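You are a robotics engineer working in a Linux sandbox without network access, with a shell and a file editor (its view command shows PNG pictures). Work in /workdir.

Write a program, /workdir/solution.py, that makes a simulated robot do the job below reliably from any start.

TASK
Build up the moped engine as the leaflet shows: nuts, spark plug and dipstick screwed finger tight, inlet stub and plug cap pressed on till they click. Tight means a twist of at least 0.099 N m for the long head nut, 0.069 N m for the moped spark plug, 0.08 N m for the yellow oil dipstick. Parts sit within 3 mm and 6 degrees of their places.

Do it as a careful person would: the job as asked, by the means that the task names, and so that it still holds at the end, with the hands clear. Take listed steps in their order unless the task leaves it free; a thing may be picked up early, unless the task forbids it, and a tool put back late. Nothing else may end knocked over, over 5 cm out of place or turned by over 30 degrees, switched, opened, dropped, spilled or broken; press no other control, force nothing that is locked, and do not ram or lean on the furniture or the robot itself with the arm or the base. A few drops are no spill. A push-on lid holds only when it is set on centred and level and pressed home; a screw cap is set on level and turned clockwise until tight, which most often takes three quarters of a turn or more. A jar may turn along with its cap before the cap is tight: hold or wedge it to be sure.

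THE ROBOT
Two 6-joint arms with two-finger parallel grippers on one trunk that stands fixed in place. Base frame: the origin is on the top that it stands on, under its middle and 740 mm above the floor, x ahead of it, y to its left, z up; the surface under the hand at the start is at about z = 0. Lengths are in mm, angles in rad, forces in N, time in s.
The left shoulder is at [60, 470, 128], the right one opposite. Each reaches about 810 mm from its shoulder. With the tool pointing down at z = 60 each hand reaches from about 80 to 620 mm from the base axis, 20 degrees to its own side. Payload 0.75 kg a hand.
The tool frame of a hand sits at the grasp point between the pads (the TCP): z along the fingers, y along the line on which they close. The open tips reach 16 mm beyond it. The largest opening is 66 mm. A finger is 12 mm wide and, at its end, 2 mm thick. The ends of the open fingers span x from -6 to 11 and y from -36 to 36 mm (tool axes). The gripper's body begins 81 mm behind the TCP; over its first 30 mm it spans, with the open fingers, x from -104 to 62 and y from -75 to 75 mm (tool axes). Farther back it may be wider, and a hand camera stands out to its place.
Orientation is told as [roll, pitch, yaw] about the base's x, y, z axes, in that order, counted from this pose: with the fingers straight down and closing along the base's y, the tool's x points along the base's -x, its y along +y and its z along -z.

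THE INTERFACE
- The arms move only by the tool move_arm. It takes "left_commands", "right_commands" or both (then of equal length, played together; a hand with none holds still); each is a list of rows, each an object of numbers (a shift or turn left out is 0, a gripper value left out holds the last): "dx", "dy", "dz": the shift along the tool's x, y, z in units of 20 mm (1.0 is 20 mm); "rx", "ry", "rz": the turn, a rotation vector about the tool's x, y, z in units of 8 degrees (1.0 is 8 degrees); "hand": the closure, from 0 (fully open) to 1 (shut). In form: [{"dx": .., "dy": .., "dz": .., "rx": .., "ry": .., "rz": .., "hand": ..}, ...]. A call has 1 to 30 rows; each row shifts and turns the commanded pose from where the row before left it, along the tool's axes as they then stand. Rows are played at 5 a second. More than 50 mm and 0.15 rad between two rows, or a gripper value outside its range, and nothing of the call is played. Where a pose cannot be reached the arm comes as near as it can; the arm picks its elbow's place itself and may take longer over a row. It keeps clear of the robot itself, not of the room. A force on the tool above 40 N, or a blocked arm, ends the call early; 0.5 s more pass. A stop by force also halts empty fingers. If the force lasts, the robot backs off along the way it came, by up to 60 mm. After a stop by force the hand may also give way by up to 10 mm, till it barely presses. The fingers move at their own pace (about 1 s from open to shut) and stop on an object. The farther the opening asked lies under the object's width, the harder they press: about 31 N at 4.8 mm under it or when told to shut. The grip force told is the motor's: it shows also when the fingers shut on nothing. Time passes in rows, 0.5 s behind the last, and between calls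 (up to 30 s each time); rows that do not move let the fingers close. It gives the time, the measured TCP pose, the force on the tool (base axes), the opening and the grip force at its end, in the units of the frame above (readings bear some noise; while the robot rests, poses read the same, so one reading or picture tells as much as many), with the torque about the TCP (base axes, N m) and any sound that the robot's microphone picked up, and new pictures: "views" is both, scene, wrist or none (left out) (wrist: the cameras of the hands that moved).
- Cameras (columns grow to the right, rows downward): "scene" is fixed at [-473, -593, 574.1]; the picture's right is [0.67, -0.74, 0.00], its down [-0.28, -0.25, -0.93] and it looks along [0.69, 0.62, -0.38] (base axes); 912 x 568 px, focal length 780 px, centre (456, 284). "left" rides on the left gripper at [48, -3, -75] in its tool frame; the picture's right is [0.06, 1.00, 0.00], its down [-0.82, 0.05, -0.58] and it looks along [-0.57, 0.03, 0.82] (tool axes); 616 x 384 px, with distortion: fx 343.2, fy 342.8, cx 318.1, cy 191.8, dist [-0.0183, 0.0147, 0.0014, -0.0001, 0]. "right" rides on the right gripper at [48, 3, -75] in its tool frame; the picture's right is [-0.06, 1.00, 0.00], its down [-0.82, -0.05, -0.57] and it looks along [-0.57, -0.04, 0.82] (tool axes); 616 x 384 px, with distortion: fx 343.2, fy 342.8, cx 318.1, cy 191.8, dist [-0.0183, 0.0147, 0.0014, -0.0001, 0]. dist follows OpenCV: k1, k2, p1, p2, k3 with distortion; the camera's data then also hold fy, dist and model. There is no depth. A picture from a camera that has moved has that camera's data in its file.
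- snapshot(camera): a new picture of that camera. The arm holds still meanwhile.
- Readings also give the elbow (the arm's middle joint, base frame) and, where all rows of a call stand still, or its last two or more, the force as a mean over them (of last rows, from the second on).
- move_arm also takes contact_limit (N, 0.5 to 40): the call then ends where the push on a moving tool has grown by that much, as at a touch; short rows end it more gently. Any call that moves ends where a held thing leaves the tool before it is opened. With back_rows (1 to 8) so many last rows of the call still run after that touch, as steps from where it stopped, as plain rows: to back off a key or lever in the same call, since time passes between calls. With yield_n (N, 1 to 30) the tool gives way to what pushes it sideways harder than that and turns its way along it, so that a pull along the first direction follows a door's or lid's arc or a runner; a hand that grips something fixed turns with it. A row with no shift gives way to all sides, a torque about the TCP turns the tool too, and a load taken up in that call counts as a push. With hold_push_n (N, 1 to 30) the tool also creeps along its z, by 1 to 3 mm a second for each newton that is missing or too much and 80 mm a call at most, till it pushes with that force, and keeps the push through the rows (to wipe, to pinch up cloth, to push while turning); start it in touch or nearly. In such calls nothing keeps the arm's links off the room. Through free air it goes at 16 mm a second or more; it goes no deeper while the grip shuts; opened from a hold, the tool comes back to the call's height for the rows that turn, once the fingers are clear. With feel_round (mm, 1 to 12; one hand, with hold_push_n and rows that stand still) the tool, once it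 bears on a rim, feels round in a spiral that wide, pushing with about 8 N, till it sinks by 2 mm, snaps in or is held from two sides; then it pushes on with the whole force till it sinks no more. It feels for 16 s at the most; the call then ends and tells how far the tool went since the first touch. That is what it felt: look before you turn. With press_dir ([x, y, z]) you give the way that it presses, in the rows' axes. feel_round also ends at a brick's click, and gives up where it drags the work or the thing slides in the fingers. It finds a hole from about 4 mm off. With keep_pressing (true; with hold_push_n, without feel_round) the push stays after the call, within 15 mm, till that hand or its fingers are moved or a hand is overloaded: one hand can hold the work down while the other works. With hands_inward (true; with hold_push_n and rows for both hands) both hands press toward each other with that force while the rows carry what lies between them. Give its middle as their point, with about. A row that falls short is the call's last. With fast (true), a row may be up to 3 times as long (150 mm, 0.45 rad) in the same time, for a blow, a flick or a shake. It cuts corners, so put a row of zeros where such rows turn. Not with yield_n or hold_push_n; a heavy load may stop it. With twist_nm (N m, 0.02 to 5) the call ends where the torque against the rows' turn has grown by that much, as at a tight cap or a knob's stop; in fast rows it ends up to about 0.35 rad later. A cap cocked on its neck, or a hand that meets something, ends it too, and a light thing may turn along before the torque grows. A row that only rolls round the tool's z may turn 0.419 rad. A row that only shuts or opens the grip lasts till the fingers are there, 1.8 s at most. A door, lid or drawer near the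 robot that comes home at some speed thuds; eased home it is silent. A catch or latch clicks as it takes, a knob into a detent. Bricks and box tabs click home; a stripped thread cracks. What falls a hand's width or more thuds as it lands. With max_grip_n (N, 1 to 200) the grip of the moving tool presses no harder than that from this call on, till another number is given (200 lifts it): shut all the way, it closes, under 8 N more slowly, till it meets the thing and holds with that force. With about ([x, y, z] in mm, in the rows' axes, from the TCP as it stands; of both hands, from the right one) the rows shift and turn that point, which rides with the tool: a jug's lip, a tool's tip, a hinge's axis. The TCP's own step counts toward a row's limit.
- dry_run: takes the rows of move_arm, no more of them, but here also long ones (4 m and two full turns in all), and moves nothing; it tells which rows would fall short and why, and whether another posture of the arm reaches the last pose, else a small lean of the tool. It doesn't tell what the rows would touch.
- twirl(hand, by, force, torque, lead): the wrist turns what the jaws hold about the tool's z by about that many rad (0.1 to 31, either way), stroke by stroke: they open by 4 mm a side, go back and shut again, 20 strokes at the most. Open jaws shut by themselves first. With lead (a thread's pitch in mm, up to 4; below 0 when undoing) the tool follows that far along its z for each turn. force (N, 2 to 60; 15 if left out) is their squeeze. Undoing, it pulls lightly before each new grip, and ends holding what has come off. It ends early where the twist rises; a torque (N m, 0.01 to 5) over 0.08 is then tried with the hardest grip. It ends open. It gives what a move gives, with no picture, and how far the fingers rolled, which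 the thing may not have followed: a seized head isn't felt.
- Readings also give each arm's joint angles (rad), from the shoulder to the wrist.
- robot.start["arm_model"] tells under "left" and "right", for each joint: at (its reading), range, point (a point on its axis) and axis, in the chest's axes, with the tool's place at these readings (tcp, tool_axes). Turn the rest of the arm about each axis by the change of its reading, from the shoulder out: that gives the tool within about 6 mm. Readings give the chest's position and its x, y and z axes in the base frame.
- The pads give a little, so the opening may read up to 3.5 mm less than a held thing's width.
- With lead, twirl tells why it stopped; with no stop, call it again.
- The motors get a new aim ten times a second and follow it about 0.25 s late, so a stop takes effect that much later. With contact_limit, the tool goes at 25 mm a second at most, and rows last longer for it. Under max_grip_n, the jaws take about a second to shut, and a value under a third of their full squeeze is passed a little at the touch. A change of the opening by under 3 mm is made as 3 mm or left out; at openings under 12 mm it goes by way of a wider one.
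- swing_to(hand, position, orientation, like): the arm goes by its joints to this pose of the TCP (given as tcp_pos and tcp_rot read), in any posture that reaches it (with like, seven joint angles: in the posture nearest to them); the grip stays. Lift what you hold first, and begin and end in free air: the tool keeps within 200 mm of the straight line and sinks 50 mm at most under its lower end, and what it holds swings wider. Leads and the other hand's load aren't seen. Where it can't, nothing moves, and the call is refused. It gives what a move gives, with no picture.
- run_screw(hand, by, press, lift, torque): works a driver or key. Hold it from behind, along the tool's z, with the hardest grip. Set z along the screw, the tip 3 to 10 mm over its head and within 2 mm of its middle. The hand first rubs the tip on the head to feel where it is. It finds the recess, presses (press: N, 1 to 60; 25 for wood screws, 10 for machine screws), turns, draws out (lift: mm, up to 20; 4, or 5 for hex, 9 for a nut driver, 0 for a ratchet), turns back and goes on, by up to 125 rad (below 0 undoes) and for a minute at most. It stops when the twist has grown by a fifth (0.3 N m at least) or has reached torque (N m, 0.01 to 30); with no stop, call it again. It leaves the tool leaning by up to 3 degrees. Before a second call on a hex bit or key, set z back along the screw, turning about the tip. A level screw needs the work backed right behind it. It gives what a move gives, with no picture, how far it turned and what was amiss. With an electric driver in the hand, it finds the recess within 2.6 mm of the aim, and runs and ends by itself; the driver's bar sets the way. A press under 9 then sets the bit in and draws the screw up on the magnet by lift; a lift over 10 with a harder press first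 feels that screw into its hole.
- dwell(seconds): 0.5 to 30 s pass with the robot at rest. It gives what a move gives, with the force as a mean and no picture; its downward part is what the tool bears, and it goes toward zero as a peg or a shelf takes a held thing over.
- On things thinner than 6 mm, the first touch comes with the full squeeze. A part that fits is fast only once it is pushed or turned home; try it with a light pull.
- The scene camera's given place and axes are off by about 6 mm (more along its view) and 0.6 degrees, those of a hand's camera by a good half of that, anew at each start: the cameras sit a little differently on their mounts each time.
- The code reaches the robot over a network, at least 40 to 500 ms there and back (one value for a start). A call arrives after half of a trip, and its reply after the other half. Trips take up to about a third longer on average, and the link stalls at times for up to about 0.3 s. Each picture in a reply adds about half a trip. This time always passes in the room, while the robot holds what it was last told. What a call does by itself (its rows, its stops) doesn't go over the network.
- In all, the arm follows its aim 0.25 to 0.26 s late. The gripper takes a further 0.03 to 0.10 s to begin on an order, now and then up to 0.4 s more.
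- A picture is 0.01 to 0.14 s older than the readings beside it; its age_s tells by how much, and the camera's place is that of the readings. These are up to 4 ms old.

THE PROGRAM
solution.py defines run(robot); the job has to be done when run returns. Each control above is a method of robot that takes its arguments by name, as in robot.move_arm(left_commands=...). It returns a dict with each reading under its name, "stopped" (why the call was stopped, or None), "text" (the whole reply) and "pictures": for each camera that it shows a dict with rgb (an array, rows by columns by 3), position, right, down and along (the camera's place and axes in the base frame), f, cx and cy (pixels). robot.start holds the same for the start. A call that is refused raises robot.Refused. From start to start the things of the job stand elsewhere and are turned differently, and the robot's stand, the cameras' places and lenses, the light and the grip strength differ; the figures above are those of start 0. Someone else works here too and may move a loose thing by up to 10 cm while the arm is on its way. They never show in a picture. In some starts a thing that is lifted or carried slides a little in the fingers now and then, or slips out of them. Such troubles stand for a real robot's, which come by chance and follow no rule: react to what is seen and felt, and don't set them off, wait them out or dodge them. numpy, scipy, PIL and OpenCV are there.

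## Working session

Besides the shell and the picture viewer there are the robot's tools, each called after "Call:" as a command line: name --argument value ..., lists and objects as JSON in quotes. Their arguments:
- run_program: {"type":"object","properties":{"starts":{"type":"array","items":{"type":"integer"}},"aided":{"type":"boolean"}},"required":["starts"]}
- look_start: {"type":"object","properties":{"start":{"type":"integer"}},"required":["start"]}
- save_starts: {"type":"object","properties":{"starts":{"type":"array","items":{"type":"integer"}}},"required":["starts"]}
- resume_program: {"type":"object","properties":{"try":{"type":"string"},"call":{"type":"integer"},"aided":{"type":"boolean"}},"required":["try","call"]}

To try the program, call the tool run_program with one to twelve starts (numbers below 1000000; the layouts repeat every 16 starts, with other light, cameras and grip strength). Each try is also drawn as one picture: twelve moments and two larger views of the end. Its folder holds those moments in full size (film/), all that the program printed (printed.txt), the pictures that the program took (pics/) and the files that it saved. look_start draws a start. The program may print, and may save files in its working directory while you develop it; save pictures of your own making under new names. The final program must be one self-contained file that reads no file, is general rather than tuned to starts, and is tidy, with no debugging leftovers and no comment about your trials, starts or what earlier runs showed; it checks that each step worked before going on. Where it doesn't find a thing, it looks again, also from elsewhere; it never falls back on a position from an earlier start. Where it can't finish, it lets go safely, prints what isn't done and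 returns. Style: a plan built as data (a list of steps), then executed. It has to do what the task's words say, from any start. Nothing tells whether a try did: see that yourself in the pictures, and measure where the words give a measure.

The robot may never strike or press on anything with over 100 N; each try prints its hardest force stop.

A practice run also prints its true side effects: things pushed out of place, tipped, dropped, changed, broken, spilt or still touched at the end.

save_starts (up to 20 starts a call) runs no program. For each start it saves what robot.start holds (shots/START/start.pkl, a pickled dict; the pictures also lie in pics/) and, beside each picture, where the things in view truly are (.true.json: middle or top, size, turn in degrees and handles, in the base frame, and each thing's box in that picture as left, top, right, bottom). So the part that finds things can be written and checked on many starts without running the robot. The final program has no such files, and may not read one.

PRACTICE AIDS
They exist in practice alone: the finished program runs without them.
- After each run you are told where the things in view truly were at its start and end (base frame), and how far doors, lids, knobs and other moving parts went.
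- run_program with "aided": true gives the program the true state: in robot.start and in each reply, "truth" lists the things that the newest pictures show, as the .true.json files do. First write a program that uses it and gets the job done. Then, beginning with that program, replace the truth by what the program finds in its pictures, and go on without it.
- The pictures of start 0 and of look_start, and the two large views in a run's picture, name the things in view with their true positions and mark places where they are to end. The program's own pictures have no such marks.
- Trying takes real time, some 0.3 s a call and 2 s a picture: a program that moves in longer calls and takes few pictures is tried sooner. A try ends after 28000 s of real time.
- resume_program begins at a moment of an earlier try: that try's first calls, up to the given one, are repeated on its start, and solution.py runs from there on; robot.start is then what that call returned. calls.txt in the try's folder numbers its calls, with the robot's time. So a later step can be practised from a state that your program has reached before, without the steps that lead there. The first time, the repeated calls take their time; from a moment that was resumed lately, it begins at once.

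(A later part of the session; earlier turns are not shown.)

```bash
cd /workdir && cat src/55_find.py src/60_room.py
```

```text
# ----------------------------------------------------------- finding things

# Colours as the logs of red over green and of blue over green.
TINTS = [("table", -0.15, -0.06), ("grey", 0, 0), ("grey", 0.07, -0.1), ("wood", 0.18, -0.28), ("wood", 0.28, -0.48),
         ("copper", 0.36, -0.37), ("red", 0.6, 0), ("red", 1.1, 0), ("green", -0.22, -0.42), ("yellow", 0.22, -0.75),
         ("yellow", 0.2, -1.3), ("blue", -0.2, 0.25)]
CELL = 2.0
WORK_AREA = (-20, 580), (-640, 620)


class Thing:
    """A thing at pose T. A part that is on its guide has a seat, and is mounted once it is seen to sit there."""

    def __init__(self, kind, T):
        self.kind, self.T, self.picked, self.seat = kind, T, T, None
        self.mounted = self.lost = False

    @property
    def middle(self):
        return apply(self.T, self.kind.shape.middle)


def screens_of(things):
    return [(thing.kind.shape, thing.T) for thing in things]


def balance_colours(arm, views):
    """Finds the gains that free an arm's camera of its colour cast, from the bare table before the robot."""
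    table = np.mgrid[40:200:4, -330:330:4, 0:1].reshape(3, -1).T
    colours = np.concatenate([sample(v.rgb, v.project(table[v.shows(table)])).reshape(-1, 3) for v in views if v.arm is arm])
    tints = np.log((colours[:, ::2] + 1.0) / (colours[:, 1:2] + 1.0))
    red, blue = np.exp(np.array([-0.165, -0.065]) - np.median(tints, axis=0))
    arm.gains = np.float32([red, 1, blue])


@lru_cache(maxsize=48)
def tint_map(view):
    """For each pixel the index of the nearest of TINTS."""
    r, g, b = cv2.split(np.log(cv2.GaussianBlur(view.rgb.astype(np.float32), (0, 0), 0.8) * view.arm.gains + 8))
    return np.argmin([(r - g - u) ** 2 + (b - g - v) ** 2 for _, u, v in TINTS], axis=0).astype(np.uint8)


def colour_mask(view, colour):
    return np.float32([name == colour for name, _, _ in TINTS])[tint_map(view)]


def paint(view, corners, picture, value):
    """Fills the outline of a convex solid, as the view shows it, into the picture."""
    if view.depth(corners).max() > 20:
        outline = cv2.convexHull(view.project(corners).clip(-2e4, 2e4).round().astype(np.int32))
        cv2.fillConvexPoly(picture, outline, float(value))


class Votes:
    """Level maps of the share of the views that see a colour, leaving out what known things hide."""

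    def __init__(self, colour, views, things, area):
        self.views, self.pictures, self.maps = views, [], {}
        self.x, self.y = np.meshgrid(*(np.arange(*span, CELL, dtype=np.float32) for span in area))
        solids = [(999 if thing.kind.colour == colour else corners[:, 2].max(), corners)
                  for thing in things for corners in (apply(thing.T, solid) for solid in thing.kind.shape.solids)]
        solids.sort(key=lambda solid: solid[0])
        for view in views:
            tops = np.full(view.free.shape, -99, np.int16)
            for top, corners in solids:
                paint(view, corners, tops, top)
            tops[view.free == 0] = 999
            self.pictures.append((colour_mask(view, colour).astype(np.uint8), cv2.dilate(tops, np.ones((5, 5)))))

    def at(self, z):
        z = round(z / 4) * 4
        if z not in self.maps:
            total = np.zeros(self.x.shape + (2,), np.float32)
            for view, (coloured, tops) in zip(self.views, self.pictures):
                free = np.uint8(tops < z + 10) * 255
                picture = cv2.merge([coloured * free, free])
                H = view.K @ view.T[:3, :3].T @ np.c_[X * CELL, Y * CELL, (self.x[0, 0], self.y[0, 0], z) - view.eye]
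                seen = cv2.warpPerspective(picture, H, self.x.shape[::-1], flags=cv2.WARP_INVERSE_MAP | cv2.INTER_LINEAR)
                dx, dy, dz = self.x - np.float32(view.eye[0]), self.y - np.float32(view.eye[1]), float(z - view.eye[2])
                ahead = dx * float(view.T[0, 2]) + dy * float(view.T[1, 2]) + dz * float(view.T[2, 2]) > 20
                total += seen * (ahead * (330 ** 2 / (dx * dx + dy * dy + dz * dz + 200 ** 2)) ** 2 / 255)[..., None]
            self.maps[z] = total[..., 0] / (total[..., 1] + 0.1)
        return self.maps[z]


def attitudes(kind):
    """The ways that a kind of thing may lie, each with the middle of its coloured part at the origin."""
    patch = np.concatenate(kind.patches)
    middle = (patch.min(0) + patch.max(0)) / 2
    step = min(20 * DEG, 6 / norm(patch - middle, axis=1).max())
    for tilt, spin in kind.rests:
        period = 2 * np.pi if tilt % 180 else 2 * np.pi / kind.turns if kind.turns else step / 2
        yaws = np.linspace(-period / 2, period / 2, int(period / step) + 1, endpoint=False)
        for yaw in yaws[np.abs(yaws) <= kind.swing]:
            yield turn(Z, yaw) @ turn(X, tilt * DEG) @ turn(Z, spin * DEG) @ pose(-middle)


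def stencil(kind, A):
    """A filter that answers to the outline, from above, of a thing in this attitude."""
    outlines = [apply(A, solid)[:, :2] / CELL for solid in kind.patches]
    half = int(np.abs(np.concatenate(outlines)).max()) + 5
    inside = np.zeros((2 * half + 1,) * 2, np.uint8)
    for outline in outlines:
        cv2.fillConvexPoly(inside, cv2.convexHull(((outline + half) * 16).astype(np.int32)), 1, shift=4)
    disc = cv2.getStructuringElement(cv2.MORPH_ELLIPSE, (9, 9))
    inner, outer = inside - cv2.erode(inside, disc), cv2.dilate(inside, disc) - inside
    return np.float32(inner / inner.sum() - outer / outer.sum())


def best_views(point, views, screens, count=6):
    """The views that show the place best."""
    probes = point + 6 * np.array([X, -X, Y, -Y, Z])
    worth = [view.shows(probes, screens).mean() / norm(view.eye - point) for view in views]
    return [views[i] for i in np.argsort(worth)[::-1][:count] if worth[i] > 1 / 1500]


def slide(shape, T, views, span, screens=()):
    """The level shift of T, by up to span, at which the shape's edges fall on the most contrast."""
    steps = np.linspace(-span, span, 2 * int(span / 1.6) + 1)
    shifts = np.stack(np.meshgrid(steps, steps, 0.0), -1).reshape(-1, 3)
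    score, total = np.zeros(len(shifts)), 1.0
    for view in views:
        edges = Edges(shape, T, view, screens)
        some = slice(None, None, len(edges.uv) // 70 + 1)
        contrast = view.contrast(view.project(edges.points[some] + shifts[:, None]), edges.across[some])
        score += contrast / (contrast + 2.5) @ edges.pixels[some] * some.step
        total += edges.pixels.sum()
    return score.max() / total, pose(shifts[score.argmax()]) @ T


def colour_share(kind, T, views, screens):
    """How much more of the kind's colour the views show on the thing than round about it."""
    sums = np.zeros((2, 2))
    for view in views:
        edges = Edges(kind.shape, T, view, screens)
        own, mask = np.zeros(view.free.shape, np.float32), colour_mask(view, kind.colour)
        for solid in kind.patches:
            paint(view, apply(T, solid), own, 1)
        for side in (2.5, -2.5):
            uv = edges.uv + side * edges.across
            inside, coloured = sample(own, uv), sample(mask, uv)
            sums += [[inside @ coloured, inside.sum()], [(1 - inside) @ coloured, (1 - inside).sum()]]
    return np.dot((1, -0.5), sums[:, 0] / (sums[:, 1] + 1))


class Sighting:
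    """A thing fitted to views from T on. merit tells how well it fits, and weight how much it explains."""

    def __init__(self, kind, T, views, screens, reach=3.0):
        lean = 0.25 if kind.small else 0.02
        spread = (5, 5, 20 * lean + 1, lean, lean, 0.2)
        self.T, quality, pixels = fit(kind.shape, T, views, spread, reach, screens)
        self.merit = quality * (0.25 + 0.75 * colour_share(kind, self.T, views, screens))
        self.weight = (self.merit - 0.2) * pixels
        self.middle = apply(self.T, kind.shape.middle)


def weightiest(kind, poses, views, screens, reach=3.0):
    """The best of the fits that start from these poses, and from the turns that look nearly like it."""
    best = max((Sighting(kind, T, views, screens, reach) for T in poses), key=lambda s: s.weight)
    turned = [best.T @ turn(Z, 2 * np.pi * k / kind.nearly) for k in range(1, kind.nearly // max(kind.turns, 1))]
    return max([best] + [Sighting(kind, T, views, screens, reach) for T in turned], key=lambda s: s.weight)


def find(kind, views, things, area=WORK_AREA, places=5, floors=()):
    """Sightings of a kind of thing besides the known things, the best first."""
    votes, screens, guesses, found = Votes(kind.colour, views, things, area), screens_of(things), [], []
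    for A in attitudes(kind):
        lowest, kernel = apply(A, kind.shape.corners)[:, 2].min(), stencil(kind, A)
        for floor in {*kind.floors, *floors}:
            answer = cv2.filter2D(votes.at(floor - lowest), -1, kernel)
            peaks = np.flatnonzero((answer == cv2.dilate(answer, np.ones((9, 9)))) & (answer > 0.12))
            guesses += [(answer.flat[i], shift(votes.x.flat[i], votes.y.flat[i], floor - lowest), A)
                        for i in peaks[np.argsort(-answer.flat[peaks])[:2 * places]]]
    guesses.sort(key=lambda guess: -guess[0])
    guesses = [guess for guess in guesses if guess[0] > 0.4 * guesses[0][0]]
    size = kind.shape.radius
    while guesses and len(found) < places:
        best, place = guesses[0][0], guesses[0][1][:3, 3]
        here = [norm(P[:2, 3] - place[:2]) < min(size, 30) for _, P, _ in guesses]
        poses = [P @ A for (answer, P, A), near in zip(guesses, here) if near and answer > 0.65 * best][:80]
        guesses = [guess for guess, near in zip(guesses, here) if not near]
        seen_by = best_views(place + Z * (0 if kind.small else kind.height / 2), views, screens)
        unlike = []
        for _, T in sorted((slide(kind.shape, T, seen_by[:3], min(4 + size / 8, 13), screens) for T in poses), key=lambda s: -s[0]):
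            if all(norm(gap(T, U) / np.repeat((7, 0.5), 3)) > 1 for U in unlike):
                unlike.append(T)
        found.append(weightiest(kind, unlike[:5], seen_by, screens))
    found.sort(key=lambda s: -s.merit)
    return [s for i, s in enumerate(found) if all(norm(s.middle - other.middle) > 0.8 * size for other in found[:i])]


def find_leaflet(engine, views):
    screens, T = screens_of([engine]), engine.T @ shift(141, -51)
    views = [view for view in views if view.shows(apply(T, LEAFLET.shape.points), screens).mean() > 0.15]
    return fit(LEAFLET.shape, slide(LEAFLET.shape, T, views, 36, screens)[1], views, (5, 5, 2, 0.01, 0.01, 0.03), 4, screens)[0]


def levelling(things):
    """The change of frame that puts these things, which stand on the table, at z = 0."""
    feet = np.array([thing.T[:3, 3] for thing in things])
    terms = np.r_[np.c_[np.ones(len(feet)), feet[:, :2]], [[0, 200, 0], [0, 0, 50]]]
    height, along_x, along_y = np.linalg.lstsq(terms, np.r_[feet[:, 2], 0, 0], rcond=None)[0]
    return inv(pose(Z * height, exp((along_y, -along_x, 0))))


# ---------------------------------------------------------- room to move in

# The fingers' rail with its housing, the camera, a bracket across from it, and the wrist.
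HAND_SHAPE = [np.r_[block(17, 75, -101, -75), block(34, 32, -135, -92, x=-4)], block(20, 12, -95, -73, x=41.5),
              np.r_[oblong(9, 23, -92, x=-93), oblong(36, 23, -104, x=-68), oblong(26, 23, -141, x=-58)], block(32, 32, -200, -135)]
AMPLE = 25.0


@lru_cache(maxsize=48)
def hand_clouds(opening):
    """Points all over the pieces of the hand, blades first, and the extra room that each piece is given."""
    solids = fingers(opening)
    return [(skin(solid, 2.5), 0) for solid in solids[::2]] + [(skin(solid, 5), 1.5) for solid in solids[1::2] + HAND_SHAPE]


@lru_cache(maxsize=48)
def hand_shape(opening):
    return Shape([], bulk=fingers(opening) + HAND_SHAPE)


LINK = Shape([], bulk=[rod(40, -30, 330, n=8)])


def arm_shapes(arm):
    """The arm's links and hand as they stand, each with its pose."""
    _, _, (_, shoulder, elbow, _, wrist, _) = chain(arm.hand, arm.q)
    links = [(LINK, frame(a, b - a, np.cross(Z, wrist - shoulder))) for a, b in ((shoulder, elbow), (elbow, wrist))]
    return links + [(hand_shape(round(arm.width)), arm.tool)]


class Space:
    """The table, and shapes (each with its pose) that a hand has to keep clear of."""

    def __init__(self, shapes, table=True):
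        solids = [apply(T, solid) for shape, T in shapes for solid in shape.solids]
        self.faces = [faces @ inv(T) for shape, T in shapes for faces in shape.faces]
        self.low, self.high = np.array([s.min(0) for s in solids]), np.array([s.max(0) for s in solids])
        self.floor = 0 if table else -np.inf

    def clearance(self, T, clouds):
        """How near the clouds come to anything with the tool at T; below zero they cut into it."""
        room = AMPLE
        for cloud, extra in clouds:
            points = T[:3, :3] @ cloud.T + T[:3, 3:]
            low, high = points.min(1), points.max(1)
            room = min(room, low[2] - self.floor - extra)
            apart = np.maximum(self.low - high, low - self.high).max(1)
            for k in np.flatnonzero(apart < max(room + extra, 0)):
                outside = (self.faces[k][:, :3] @ points + self.faces[k][:, 3:]).max(0)
                room = min(room, max(outside.min(), apart[k]) - extra)
        return room

    def free_round(self, x, y):
        """How far the table is free round this spot."""
        apart = np.maximum(np.maximum(self.low[:, :2] - (x, y), (x, y) - self.high[:, :2]), 0)
        return norm(apart[self.low[:, 2] < 100], axis=1).min()


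def carried(arm, opening=None):
    """The clouds of the arm's hand and of what it holds."""
    if arm.load:
        return hand_clouds(round(arm.width)) + [(apply(arm.held, arm.load.kind.shape.cloud), 0)]
    return hand_clouds(round(arm.opening if opening is None else opening))


def route(arm, goal, space, clouds):
    """Stops that take the tool to the goal, clear of everything."""
    start = arm.tool
    ends = [(T, space.clearance(T, clouds)) for T in (start, goal)]

    def clear(A, B):
        count = int(arm.length(A, B) / 12) + 2
        for T in arm.between(A, B, np.arange(1, count + 1) / count):
            needed = min(14, *(room - 1.5 + 0.12 * norm(T[:3, 3] - end[:3, 3]) for end, room in ends))
            q = inverse(arm.hand, inv(arm.base) @ T)
            if q is None or not 0.25 < q[4] < 2.2 or space.clearance(T, clouds) < needed:
                return False
        return True

    def raised(T, z):
        """T lifted toward that height, and drawn in and leant outward where the arm needs it."""
        outward = unit((T[:3, 3] - SHOULDER[arm.hand]) * (1, 1, 0))
        for give in (0, 0.1, 0.2, 0.35, 0.5):
            U = nudge(T, np.r_[Z * max(z - T[2, 3], 0) - outward * give * 60, np.cross(outward, Z) * give])
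            if arm.joints(U) is not None:
                return U
        return T

    def ways():
        backed = [[T @ shift(z=-50)] if arm.joints(T @ shift(z=-50)) is not None else [] for T in (start, goal)]
        plain = [[], backed[0], backed[1], backed[0] + backed[1]]
        for z in (max(start[2, 3], goal[2, 3]), 130, 200, 270, 330):
            up, down = raised(start, z), raised(goal, z)
            plain += [[up], [down], [up, down], backed[0] + [down], [up] + backed[1], [up, arm.home, down]]
        yield from sorted(plain, key=lambda way: sum(arm.length(A, B) + 50 for A, B in zip([start] + way, way + [goal])))
        random = np.random.default_rng(0)
        for _ in range(150):
            via = nudge(arm.between(start, goal, [random.random()])[0], random.normal((0, 0, 90, 0, 0, 0), (80,) * 3 + (0.25,) * 3))
            if arm.joints(via) is not None:
                yield from ([via], [raised(start, via[2, 3]), via], [raised(start, via[2, 3]), via, raised(goal, via[2, 3])])

    for way in ways():
        stops = [T for before, T in zip([start] + way, way) if norm(gap(before, T)) > 1e-6 and norm(gap(T, goal)) > 1e-6] + [goal]
        if all(clear(A, B) for A, B in zip([start] + stops, stops)):
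            return stops
    raise Trouble(f"the {arm.hand} hand finds no clear way")
```

```bash
cd /workdir && cat src/65_grips.py src/68_plan.py src/70_choice.py
```

```text
# ------------------------------------------------------------------- grips

class Waist:
    """A level z of a part at which the fingers can close on a certain width.

    headings are those, in degrees, along which they can close (None: any), or with lengthwise they close along
    the part's axis. out is how far the place lies off that axis, and off where it is to lie along the tool's x.
    """

    def __init__(self, z, width, headings=None, out=0.0, off=PAD, lengthwise=False):
        self.z, self.width, self.out, self.off = z, width, out, off
        self.round, self.lengthwise = headings is None, lengthwise
        self.angles = np.radians(range(0, 180, 15) if self.round else headings)


class Holds:
    """How a kind of part is held: with the fingertips down to the waist top to mount it, at a low waist to
    hand it over, and at a spare one to get it out of a corner.

    stands tells that it can be left upright on the table. squeeze and weight are in N.
    """

    def __init__(self, top, low=(), spare=(), stands=True, squeeze=200, weight=0.0):
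        self.top, self.low, self.waists = top, low, [*low, *spare]
        self.stands, self.squeeze, self.weight = stands, squeeze, weight


HOLDS = {
    REED: Holds(Waist(33, 25.8), [Waist(18, 27, [0]), Waist(22, 19, [90])], [Waist(38, 25.8)]),
    STUB: Holds(Waist(17, 36), [Waist(6, 36)], [Waist(25, 36), Waist(16, 31.7, lengthwise=True)], squeeze=8),
    DIPSTICK: Holds(Waist(34, 11.4, [90], off=0), [Waist(20, 14.2), Waist(24, 14.2)],
                    [Waist(30, 27.4), Waist(41, 11.4, [90]), Waist(41, 23.4, [0]), Waist(12, 5.6)], stands=False),
    BASE_GASKET: Holds(Waist(-3, 61, [0, 90]), squeeze=6),
    HEAD_GASKET: Holds(Waist(-3, 61, [0, 90]), squeeze=6),
    BARREL: Holds(Waist(52, 22.4, [0, 90, 180, 270], out=34.8), weight=2.0),
    HEAD: Holds(Waist(18, 30.8, [90]), weight=1.0),
    WASHER: Holds(Waist(-3, 16.8)),
    NUT: Holds(Waist(15, 14, [30, 90, 150], off=0), [Waist(4, 14.5)], [Waist(13.5, 14.5), Waist(13.5, 26.6, lengthwise=True)]),
    PLUG: Holds(Waist(40, 11.6, off=0), [Waist(22, 22)], [Waist(42, 11.6)]),
    CAP: Holds(Waist(24, 19), [Waist(9, 19)],
               [Waist(22, 19), Waist(33, 19), Waist(46, 11.6), Waist(25.8, 51.7, lengthwise=True)]),
}


class Grip:
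    """A hold at a waist of a part, with the fingertips depth beyond the point at; T is the tool in the part's frame."""

    def __init__(self, waist, at, approach, closing, depth):
        self.waist, self.width, self.at, self.depth = waist, waist.width, at, depth
        across = np.cross(closing, approach)
        self.T = pose(at - waist.off * across - (TIP - depth) * approach, np.c_[across, closing, approach])

    def shallower(self):
        """This grip, and the same with the fingertips ever less deep."""
        yield self
        for depth in (7, 5.5, 4, 3):
            if depth < self.depth and self.depth > 4:
                yield Grip(self.waist, self.at, self.T[:3, 2], self.T[:3, 1], depth)


@lru_cache(maxsize=None)
def top_grips(kind):
    waist = HOLDS[kind].top
    return [Grip(waist, Z * (waist.z + 4) + waist.out * heading(a), -Z, side * heading(a), 4)
            for a in waist.angles for side in (1, -1)]


def other_grips(kind, T):
    """The grips at other waists that come down on a part at pose T."""
    up = T[2, :3]
    for waist in HOLDS[kind].waists:
        for closing in [Z] if waist.lengthwise else map(heading, waist.angles + np.arctan2(-up[0], up[1]) * waist.round):
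            if abs(up @ closing) < 0.52:
                down = -unit(up - (up @ closing) * closing)
                for lean in np.radians(range(-48, 49, 12)):
                    approach = exp(closing * lean) @ down
                    yield from (Grip(waist, Z * waist.z, approach, side * closing, 9) for side in (1, -1))


def ends_of(kind, T):
    """The pose of a part, and for one whose ends are alike also that with its ends changed over."""
    return [T, T @ shift(z=27) @ turn(X, np.pi)] if kind is NUT else [T]


def spun_like(kind, T, like):
    """T turned about its own z to lie as like does, where that makes next to no difference to the part."""
    return frame(T[:3, 3], T[:3, 2], like[:3, 0]) if kind.turns in (0, 6) else T


def at_rest(kind, T):
    """T set level, and down on what it lies on, where it is off by no more than an error of measurement."""
    if angle_between(T[:3, 2], Z) < (12 if kind is WASHER else 5) * DEG:
        T = frame(apply(T, kind.shape.middle), Z, T[:3, 0]) @ pose(-kind.shape.middle)
    lowest = apply(T, kind.shape.corners)[:, 2].min()
    floor = min(kind.floors, key=lambda z: abs(z - lowest))
    return shift(z=floor - lowest if abs(floor - lowest) < 2 or lowest < 0 else 0) @ T


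def comfort(arm, T):
    """How well the arm reaches T: at most 0, and minus infinity if it does not."""
    q = arm.joints(T)
    if q is None:
        return -np.inf
    cramped = np.maximum(0.45 - np.minimum(q - JOINT_LOW, JOINT_HIGH - q), 0)
    return -8 * (cramped ** 2).sum() - 0.05 * q[5] ** 2 - 0.3 * q[3] ** 2


def widest_room(space, T, width):
    """The room that fingers about to close on this width have on both their sides, and the opening for it."""
    return max((min(margin, space.clearance(T, hand_clouds(opening))), opening)
               for margin in (6, 4, 2.5) for opening in [min(round(width + 2 * margin), round(WIDEST))])


# ---------------------------------------------------------------- the plan

class Step:
    """One part to be mounted, with its underside at this place of the engine's frame.

    It meets its guide, the thing that it is lined up with, at the height entry above that place, and is lowered
    to the height drop. There it is let go, pressed home, or screwed down to a twist on a thread of this pitch.
    """

    def __init__(self, kind, place, entry, drop=0.0, guide=ENGINE, fixing="lay", pitch=0.0, twist=0.0):
        self.kind, self.seat, self.entry, self.drop, self.guide = kind, pose(place), entry, drop, guide
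        self.fixing, self.pitch, self.twist = fixing, pitch, twist
        self.turns = kind.turns if fixing == "lay" and kind.turns else 24


PLAN = [
    Step(REED, (0, POCKET, 66), entry=24),
    Step(STUB, (0, POCKET, 96), entry=15, guide=REED, fixing="press"),
    Step(DIPSTICK, (0, FILLER, 75), entry=26, drop=5, fixing="screw", pitch=1.5, twist=0.08),
    Step(BASE_GASKET, (0, 0, 100), entry=110, drop=14),
    Step(BARREL, (0, 0, 102), entry=108),
    Step(HEAD_GASKET, (0, 0, 172), entry=38, drop=4),
    Step(HEAD, (0, 0, 174), entry=36),
    *(Step(WASHER, (x, y, 195), entry=15, drop=3) for x, y in STUDS),
    *(Step(NUT, (x, y, 198), entry=12, drop=6, fixing="screw", pitch=1.0, twist=0.099) for x, y in STUDS),
    Step(PLUG, (0, 0, 178), entry=11, drop=5, guide=HEAD, fixing="screw", pitch=1.25, twist=0.069),
    Step(CAP, (0, 0, 220), entry=16, guide=PLUG, fixing="press"),
]


# ------------------------------------------------------ choosing how to move

HOVER = 8.0
STANDOFF = 32.0


def best_seat(arm, step, engine, held, opening, space):
    """The turn of the step's seat at which this hold suits the arm best, with a score, or None."""
    options = []
    for k in range(step.turns):
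        seat = engine.T @ step.seat @ turn(Z, 2 * np.pi * k / step.turns)
        low, high = (seat @ shift(z=height) @ inv(held) for height in (step.drop, step.entry + HOVER + 4))
        score = comfort(arm, low) + comfort(arm, high)
        if score > -np.inf:
            room = space.clearance(shift(z=2) @ low, hand_clouds(round(opening)))
            if room > -2.5:
                options.append((score + min(room, 5) / 3, seat))
    return max(options, key=lambda option: option[0], default=None)


def mounting_grips(arm, step, engine, space):
    """The grips with which the arm can mount the step's part."""
    def fits(grip):
        return best_seat(arm, step, engine, inv(grip.T), min(grip.width + 8, WIDEST), space) is not None

    grips = top_grips(step.kind)
    return grips * fits(grips[0]) if step.turns > 4 else list(filter(fits, grips))


def meeting(giver, taker, kind, held, width, grips, space, tries=400):
    """Where in the air the taker can take over the part: its pose, the end taken and one of the grips; or None."""
    giving = inv(held)
    hand = Space([(hand_shape(round(width)), giving), (hand_shape(round(width + 10)), giving @ shift(z=-10))], table=False)
    grips = [(min(hand.clearance(end @ grip.T @ shift(z=-back), hand_clouds(round(grip.width + 12))) for back in (0, 25)), end, grip)
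             for end in ends_of(kind, np.eye(4)) for grip in grips
             if grip.T[:3, 2] @ end[:3, :3].T @ giving[:3, 2] < 0.5]
    grips = sorted((option for option in grips if option[0] > 1), key=lambda option: -option[0])[:8]
    random, options = np.random.default_rng(0), []
    for k in range(tries * bool(grips)):
        room, end, grip = grips[k % len(grips)]
        taking = end @ grip.T
        between = frame(taking[:3, 3], giving[:3, 2] - taking[:3, 2], giving[:3, 2] + taking[:3, 2] + giving[:3, 0] / 50)
        place = frame(random.uniform((150, -120, 170), (300, 120, 360)), Y * SIDE[taker.hand], -Z)
        T = nudge(place, random.normal(0, (0, 0, 0, 0.3, 0.45, 0.5))) @ inv(between)
        score = comfort(giver, T @ giving) + comfort(taker, T @ taking)
        if score > -np.inf:
            options.append((score + comfort(taker, T @ taking @ shift(z=-45)) + min(room, 4) / 4 - T[2, 3] / 500, T, end, grip))
    for score, T, end, grip in sorted(options, key=lambda option: -option[0])[:20]:
        tools = (T @ giving, T @ giving @ shift(z=-50), T @ end @ grip.T, T @ end @ grip.T @ shift(z=-45))
        if score > -5 and all(space.clearance(tool, hand_clouds(30)) > 20 for tool in tools):
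            return T, end, grip
    return None


def parking(arm, picked, space):
    """A pose on the table, in reach of both arms, at which the arm can leave its load much as it was picked."""
    axis = picked[:3, 2]
    tilt = angle_between(axis, Z)
    lying = pose(R=picked[:3, :3]) if abs(axis[2]) > 0.9999 else \
        turn(np.cross(Z, axis), np.round(tilt / (np.pi / 2)) * np.pi / 2 - tilt) @ pose(R=picked[:3, :3])
    shape = arm.load.kind.shape
    lowest = min(apply(lying, shape.corners)[:, 2].min(), apply(lying @ inv(arm.held), Z * (TIP + 1.5))[2])
    lying = pose(-apply(lying, shape.middle) * (1, 1, 0) - Z * lowest) @ lying
    spots = [(min(space.free_round(x, y), 70) / 12 + sum(comfort(a, tool_at((x, y, 40))) for a in arm.team.values())
              - norm((x - 160, y + 30 * SIDE[arm.hand])) / 100, x, y) for x in range(80, 330, 12) for y in range(-120, 121, 12)]
    for _, x, y in sorted(spots, reverse=True)[:30]:
        options = []
        for yaw in np.radians(range(0, 360, 30)):
            T = shift(x, y) @ turn(Z, yaw) @ lying
            tool = T @ inv(arm.held)
            score = comfort(arm, tool) + comfort(arm, shift(z=STANDOFF) @ tool)
            if score > -np.inf and space.clearance(shift(z=8) @ tool, hand_clouds(round(arm.width + 12))) > 4:
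                options.append((score, T))
        if options:
            return max(options, key=lambda option: option[0])[1]
    raise Trouble("there is no room to put a part down")


def best_pick(part, final, space, bare):
    """The score, arm, grip, opening and pose of the part with which it gets to its seat most surely.

    final gives each arm's mounting grips; space holds all but the part, and bare only what is mounted.
    Best is a grip that can mount the part; next come a part that is left upright or handed over to be taken
    again, and last one that is laid aside as it is.
    """
    kind, holds, options, best = part.kind, HOLDS[part.kind], [], (-np.inf,)
    own = Space([(kind.shape, np.eye(4))], table=False)
    for T in ends_of(kind, part.T):
        for grip in [*top_grips(kind), *other_grips(kind, T)]:
            tool = T @ grip.T
            for arm in final if tool[2, 2] < -0.6 else ():
                ease = comfort(arm, tool) - 4 * (1 + tool[2, 2]) - 6 * tool[2, 1] ** 2
                if grip.waist is holds.top:
                    ease -= 0 if grip in final[arm] else 3 if holds.stands else 20
                else:
                    ease -= 4 if final[arm.other] and grip.waist in holds.low else 10
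                if ease > -np.inf:
                    options.append((ease, arm, T, grip))
    for ease, arm, T, deepest in sorted(options, key=lambda option: -option[0]):
        if ease < best[0]:
            break
        top = deepest.waist is holds.top
        grip = next((grip for grip in deepest.shallower()
                     if space.clearance(T @ grip.T @ shift(z=-4.5 * top), hand_clouds(round(grip.width + 4))) > 0.3
                     and (top or own.clearance(grip.T, hand_clouds(round(grip.width + 2))) > -0.3)), None)
        if grip:
            room, opening = widest_room(space, T @ grip.T @ shift(z=-4 - 4 * top), grip.width)
            before = T @ grip.T @ shift(z=-STANDOFF)
            score = ease + comfort(arm, before) - max(4 - room, 0) ** 2 / 3 - max(5.5 - grip.depth, 0) / 2 * (not top)
            if grip.waist.z < 0 and space.clearance(T @ grip.T, hand_clouds(round(grip.width))) < 2:
                score -= 2
            if score > best[0] and space.clearance(before, hand_clouds(opening)) > 1:
                if final[arm.other] and grip.waist in holds.low and \
                        not meeting(arm, arm.other, kind, inv(grip.T), grip.width, final[arm.other], bare, 100):
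                    score -= 6
                if score > best[0]:
                    best = score, arm, grip, opening, T
    return best if len(best) > 1 else None
```

```bash
cd /workdir && cat src/75_bench.py src/80_hands.py
```

```text
# --------------------------------------------------------------- the bench

# Where each hand looks from at first: x, y, z, and yaw and pitch in degrees.
SURVEY = {
    "left": [(250, 480, 260, 0, 20), (330, 350, 280, -40, -15), (380, 300, 270, -70, 15), (250, 300, 270, 0, 20),
             (140, 320, 250, -50, 15), (130, 200, 260, 0, 25), (140, 130, 250, -65, 20), (250, 130, 280, 0, 20),
             (350, 150, 275, -35, 8), (250, 100, 290, 20, -20), (300, 200, 280, 50, -5), (350, 250, 275, -80, 0)],
    "right": [(250, -330, 250, 0, 20), (420, -300, 230, 0, 20), (330, -250, 260, 50, -15), (380, -180, 255, 60, 10),
              (350, -140, 260, 25, 10), (250, -120, 270, 0, 20), (140, -130, 250, 65, 20), (130, -170, 260, 0, 25),
              (140, -320, 250, 50, 15), (250, -100, 290, 10, -20), (300, -200, 260, 90, 0), (330, -200, 260, -50, -5)]}
LOOSE = [BARREL, HEAD, BASE_GASKET, HEAD_GASKET, CAP, DIPSTICK, REED, STUB, PLUG, WASHER, NUT]
CREDIBLE = 0.3
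LEDGES = (5, 42, 90, 100, 186, 210)


class Bench:
    """The two arms, and what is known of the things before them."""

    def __init__(self, robot):
        self.arms = {}
        for hand in SIDE:
            self.arms[hand] = Arm(robot, hand, self.arms)
        self.things = [Thing(STAND, np.eye(4))]
        self.engine = None

    def add(self, kind, T):
        self.things.append(Thing(kind, T))
        return self.things[-1]

    def others(self, *without):
        return [thing for thing in self.things if thing not in without and not thing.lost]

    def screens(self, arm, *without):
        """What can hide a thing from the arm's camera."""
        return screens_of(self.others(*without)) + arm_shapes(arm.other)

    def space(self, arm, *without):
        """What the arm has to keep clear of."""
        return Space(self.screens(arm, arm.load, *without))

    def travel(self, arm, goal, look=False):
        arm.go(*route(arm, goal, self.space(arm), carried(arm)), look=look)

    def retire(self, arm):
        if norm(gap(arm.tool, arm.home)[:3]) > 30:
            self.travel(arm, arm.home)

    def survey(self):
        """Looks over the whole bench, calibrates the arms by that, and finds the things."""
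        views = []
        for arm in self.arms.values():
            arm.anchor(arm.home)
        for hand, arm in self.arms.items():
            for x, y, z, yaw, pitch in SURVEY[hand]:
                arm.go(tool_at((x, y, z), yaw * DEG, pitch * DEG), look=True)
                views.append(arm.view)
            arm.go(arm.home)
        calibrate(self.arms, views)
        for arm in self.arms.values():
            balance_colours(arm, views)
        self.engine = self.add(ENGINE, find(ENGINE, views, self.things)[0].T)
        self.engine.mounted = True
        self.add(NEXT_JOB, self.engine.T)
        self.add(LEAFLET, find_leaflet(self.engine, views))
        for kind in [BOARD, RACK] + LOOSE:
            count = max(1, sum(step.kind is kind for step in PLAN))
            found = [s.T for s in find(kind, views, self.others(), places=2 * count + 3) if s.merit > 0.8 * CREDIBLE]
            for k in range(count):
                self.add(kind, found[k] if k < len(found) else self.engine.T).lost = k >= len(found)
        level = levelling([thing for thing in self.others() if thing.kind in (ENGINE, BOARD, RACK, BARREL, HEAD)])
        for arm in self.arms.values():
            arm.base = level @ arm.base
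        for thing in self.things[1:]:
            thing.T = level @ thing.T

    def look_from(self, arm, poses, shape, T, without, count=2, probes=None):
        """Takes pictures of a shape at T from those of the tool's poses that show it best and from different sides."""
        probes = apply(T, shape.points[::len(shape.points) // 40 + 1] if probes is None else probes)
        target, screens, space = probes.mean(0), self.screens(arm, arm.load, without), self.space(arm)
        options, views = [], []
        for tool in poses:
            ease = comfort(arm, tool)
            if ease > -2:
                view = arm.preview(tool)
                shown = view.shows(probes, screens).mean()
                if shown > 0.15 and space.clearance(tool, carried(arm)) > 8:
                    options.append((np.log(shown ** 1.5 / norm(view.eye - target)) + ease / 4, view.eye - target, tool))
        while options and len(views) < count:
            def worth(option):
                apart = min([angle_between(option[1], view.eye - target) for view in views] + [0.6])
                return option[0] + np.log(apart + 0.05) - arm.length(arm.tool, option[2]) / 2500

            tool = options.pop(np.argmax([worth(option) for option in options]))[2]
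            try:
                stops = route(arm, tool, space, carried(arm))
            except Trouble:
                continue
            arm.go(*stops, look=True)
            views.append(arm.view)
        return views

    def inspect(self, arm, thing, distances=(140, 200, 280), count=2):
        """Pictures of a thing from near by."""
        self.retire(arm.other)
        poses = []
        for yaw in np.radians(range(0, 360, 30)):
            for pitch in (-15 * DEG, 10 * DEG):
                for distance in distances:
                    ahead = arm.mount[:3, 3] + unit((-0.3, 0, 1)) * (distance + 0.8 * thing.kind.shape.radius)
                    poses.append(tool_at(thing.middle, yaw, pitch) @ pose(-ahead))
        return self.look_from(arm, poses, thing.kind.shape, thing.T, thing, count)

    def sight(self, part, views, radius=None, floors=()):
        """Tells whether the views show a loose part within that radius of where it was, and notes where."""
        kind, screens, (x, y, _) = part.kind, screens_of(self.others(part)), part.middle
        if not views:
            return False
        area = WORK_AREA if radius is None else ((x - radius, x + radius), (y - radius, y + radius))
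        found = find(kind, views, self.others(part), area, 3 if radius else 6, floors)
        found.append(weightiest(kind, [slide(kind.shape, part.T, views, 4, screens)[1]], views, screens))
        found = [sighting for sighting in found if sighting.merit > CREDIBLE]
        if found:
            part.T = at_rest(kind, max(found, key=lambda sighting: sighting.weight).T)
        return bool(found)

    def nearest_arm(self, point):
        return min(self.arms.values(), key=lambda arm: norm(point - SHOULDER[arm.hand]))

    def locate(self, arm, part):
        """Makes sure of where a loose part lies; if it is gone, looks ever farther round."""
        margin = part.kind.shape.radius + 25
        if not part.lost and self.sight(part, self.inspect(arm, part), margin):
            return
        part.lost, last, views = True, part.T, []
        spot = part.middle * (1, 1, 0)
        outlooks = [(self.arms[hand], tool_at((x, y, z), yaw * DEG, pitch * DEG))
                    for hand in SURVEY for x, y, z, yaw, pitch in SURVEY[hand]]
        outlooks.sort(key=lambda outlook: norm(outlook[1][:3, 3] * (1, 1, 0) - spot))
        for some, radius in ((outlooks[:6], margin + 110), (outlooks[6:14], 300), (outlooks[14:], None)):
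            for arm, tool in sorted(some, key=lambda outlook: outlook[0].hand):
                self.retire(arm.other)
                views += self.glance(arm, tool)
            part.T = last
            if self.sight(part, views, radius, LEDGES):
                ledge = [apply(part.T, part.kind.shape.corners)[:, 2].min()]
                if self.sight(part, self.inspect(self.nearest_arm(part.middle), part, count=3), margin, ledge):
                    part.lost = False
                    return
        part.T = last
        raise Trouble(f"the {part.kind.name} is not to be found")

    def glance(self, arm, tool):
        """A picture from that pose, or from above it, if the hand can get there."""
        for tool in (tool, shift(z=40) @ tool):
            if arm.joints(tool) is not None and self.space(arm).clearance(tool, carried(arm)) > 15:
                self.travel(arm, tool, look=True)
                return [arm.view]
        return []


# --------------------------------------------------- taking and passing parts

def refit_held(arm):
    """Finds from the arm's last picture how its load sits in the fingers, and tells how well that fits."""
    kind, pivot, view = arm.load.kind, pose(arm.grip.at), arm.view.in_hand()
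    axes = frame(Z, Y, arm.grasped[:3, 2])[:3, [1, 2, 0]]
    spread = np.array([1.5, 0.8, 0.4, 0.008, 0.012, 0.2 if kind.turns == 6 else 0.02])

    def best_fit(starts, doubt=1):
        return max((fit(kind.shape, T, [view], spread * doubt, 5.0, axes=axes, pivot=arm.grip.at)[:2] for T in starts), key=lambda r: r[1])

    T, quality = best_fit(arm.grasped @ turn(Z, spin * DEG) for spin in ((0, 20, 40) if kind.turns == 6 else (0,)))
    if quality < max(0.85 * arm.match, 0.45):
        starts = [nudge(T @ pivot, np.array([x, 0, z, 0, tilt, 0])) @ inv(pivot)
                  for x in (-4, 0, 4) for z in (-4, 0, 4) for tilt in (-0.5, -0.25, 0, 0.25, 0.5)]
        slid, better = best_fit(starts, (1.5, 1, 5, 2, 10, 2))
        if better > quality + 0.07:
            T, quality = slid, better
            arm.grasped = T
    if kind.turns == 6:
        T = T @ turn(Z, -round(yaw_of(inv(arm.grasped) @ T) * 3 / np.pi) * np.pi / 3)
    arm.held, arm.load.T, arm.match = T, arm.tool @ T, quality
    return quality


def close_on(arm, part, T, grip):
    """Goes in to a part at pose T, shuts the fingers on it, and gives its pose in the hand."""
    goal = T @ grip.T
    arm.go(goal @ shift(z=-grip.depth - 10))
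    arm.settle(goal @ shift(z=-grip.depth - 10), 1.2)
    arm.go(goal, free=False)
    opening, on_table = arm.opening, apply(goal, Z * TIP)[2] < -1
    if apply(inv(goal), arm.tool[:3, 3])[2] > -4 - 3 * (grip.waist.z < 0):
        arm.set_fingers(0, HOLDS[part.kind].squeeze)
        if grip.width - 7 < arm.width < grip.width + 2.5:
            pivot, planned = pose(grip.at), inv(grip.T)
            off = gap(planned @ pivot, inv(arm.tool) @ T @ pivot) * (1, 0, 1, 0, 1, 0)
            if on_table and grip.waist.z < 0:
                off[2] = -grip.waist.z
            return nudge(planned @ pivot, off) @ inv(pivot)
        arm.set_fingers(opening)
    arm.go(goal @ shift(z=-STANDOFF), free=False)
    raise Trouble(f"the fingers missed the {part.kind.name}")


def let_go(arm, back=STANDOFF, margin=5):
    """Opens the fingers a little and draws them off the load."""
    tool = arm.tool
    arm.release()
    arm.set_fingers(max(arm.width, arm.grip.width) + 2 * margin)
    arm.go(tool @ shift(z=-back), free=False)


def last_look(bench, arm, part, T, grip, spread):
    """Goes to where the hand sets in for a grip on a part at T, and gives the part's pose as seen from there."""
    bench.travel(arm, T @ grip.T @ shift(z=-STANDOFF), look=True)
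    screens = bench.screens(arm, part)
    seen, quality, _ = fit(part.kind.shape, T, [arm.view], spread, 5.0, screens)
    if quality < CREDIBLE:
        raise Trouble(f"the {part.kind.name} is not where it was")
    return spun_like(part.kind, seen, T)


def take(bench, arm, part, grip, opening):
    """Picks up a loose part."""
    bench.retire(arm.other)
    arm.set_fingers(opening)
    part.T = at_rest(part.kind, last_look(bench, arm, part, part.T, grip, (1.5, 1.5, 0.5, 0.02, 0.02, 0.04)))
    part.picked = part.T
    arm.hold(part, grip, close_on(arm, part, part.T, grip))
    arm.go(arm.tool @ shift(z=-STANDOFF), look=True, free=False)
    refit_held(arm)


def hand_over(bench, giver, T, end, grip):
    """Passes the giver's load, held up at pose T, to the other hand."""
    taker, part = giver.other, giver.load
    bench.travel(giver, T @ inv(giver.held), look=True)
    refit_held(giver)
    taker.set_fingers(grip.width + 12)
    seen = last_look(bench, taker, part, part.T @ end, grip, (1, 1, 1, 0.03, 0.03, 0.03))
    held = close_on(taker, part, seen, grip)
    let_go(giver, back=50)
    taker.hold(part, grip, held)
    bench.retire(giver)
    taker.look()
    refit_held(taker)


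def park(bench, arm):
    """Leaves the arm's load on the table where both arms can get at it."""
    part = arm.load
    goal = parking(arm, part.picked, bench.space(arm)) @ inv(arm.held)
    bench.travel(arm, shift(z=12) @ goal)
    arm.go(shift(z=-0.5) @ goal, pace=0.6, free=False)
    let_go(arm)
    part.T = at_rest(part.kind, part.T)


def bare_space(bench):
    return Space(screens_of(thing for thing in bench.things if thing.mounted or thing.kind in (LEAFLET, STAND)))


def final_grips(bench, step):
    return {arm: mounting_grips(arm, step, bench.engine, bare_space(bench)) for arm in bench.arms.values()}


def pick_for(bench, part, final):
    return None if part.lost else best_pick(part, final, Space(screens_of(bench.others(part))), bare_space(bench))


def choose_part(bench, step):
    """The loose part of the step's kind that is best to get at."""
    parts, final = [thing for thing in bench.things if thing.kind is step.kind and not thing.mounted], final_grips(bench, step)
    return parts[0] if len(parts) == 1 else max(parts, key=lambda part: (pick_for(bench, part, final) or [-np.inf])[0])


def fetch(bench, part, final):
    """Finds a loose part and picks it up; gives the arm that has it."""
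    pick = pick_for(bench, part, final)
    bench.locate(pick[1] if pick else bench.nearest_arm(part.middle), part)
    pick = pick_for(bench, part, final)
    if pick is None:
        raise Trouble(f"no hand can get at the {part.kind.name}")
    _, arm, grip, opening, part.T = pick
    take(bench, arm, part, grip, opening)
    return arm


def bring(bench, step, part):
    """Gets the part into a hand that can mount it, and gives that arm."""
    final = final_grips(bench, step)
    for _ in range(5):
        arm = next((arm for arm in bench.arms.values() if arm.load), None) or fetch(bench, part, final)
        if arm.grip in final[arm]:
            return arm
        place = arm.grip.waist in HOLDS[step.kind].low and \
            meeting(arm, arm.other, step.kind, arm.held, arm.grip.width, final[arm.other], Space(screens_of(bench.others(part))))
        if place:
            hand_over(bench, arm, *place)
        else:
            park(bench, arm)
    raise Trouble(f"the {step.kind.name} does not get into the right hand")
```

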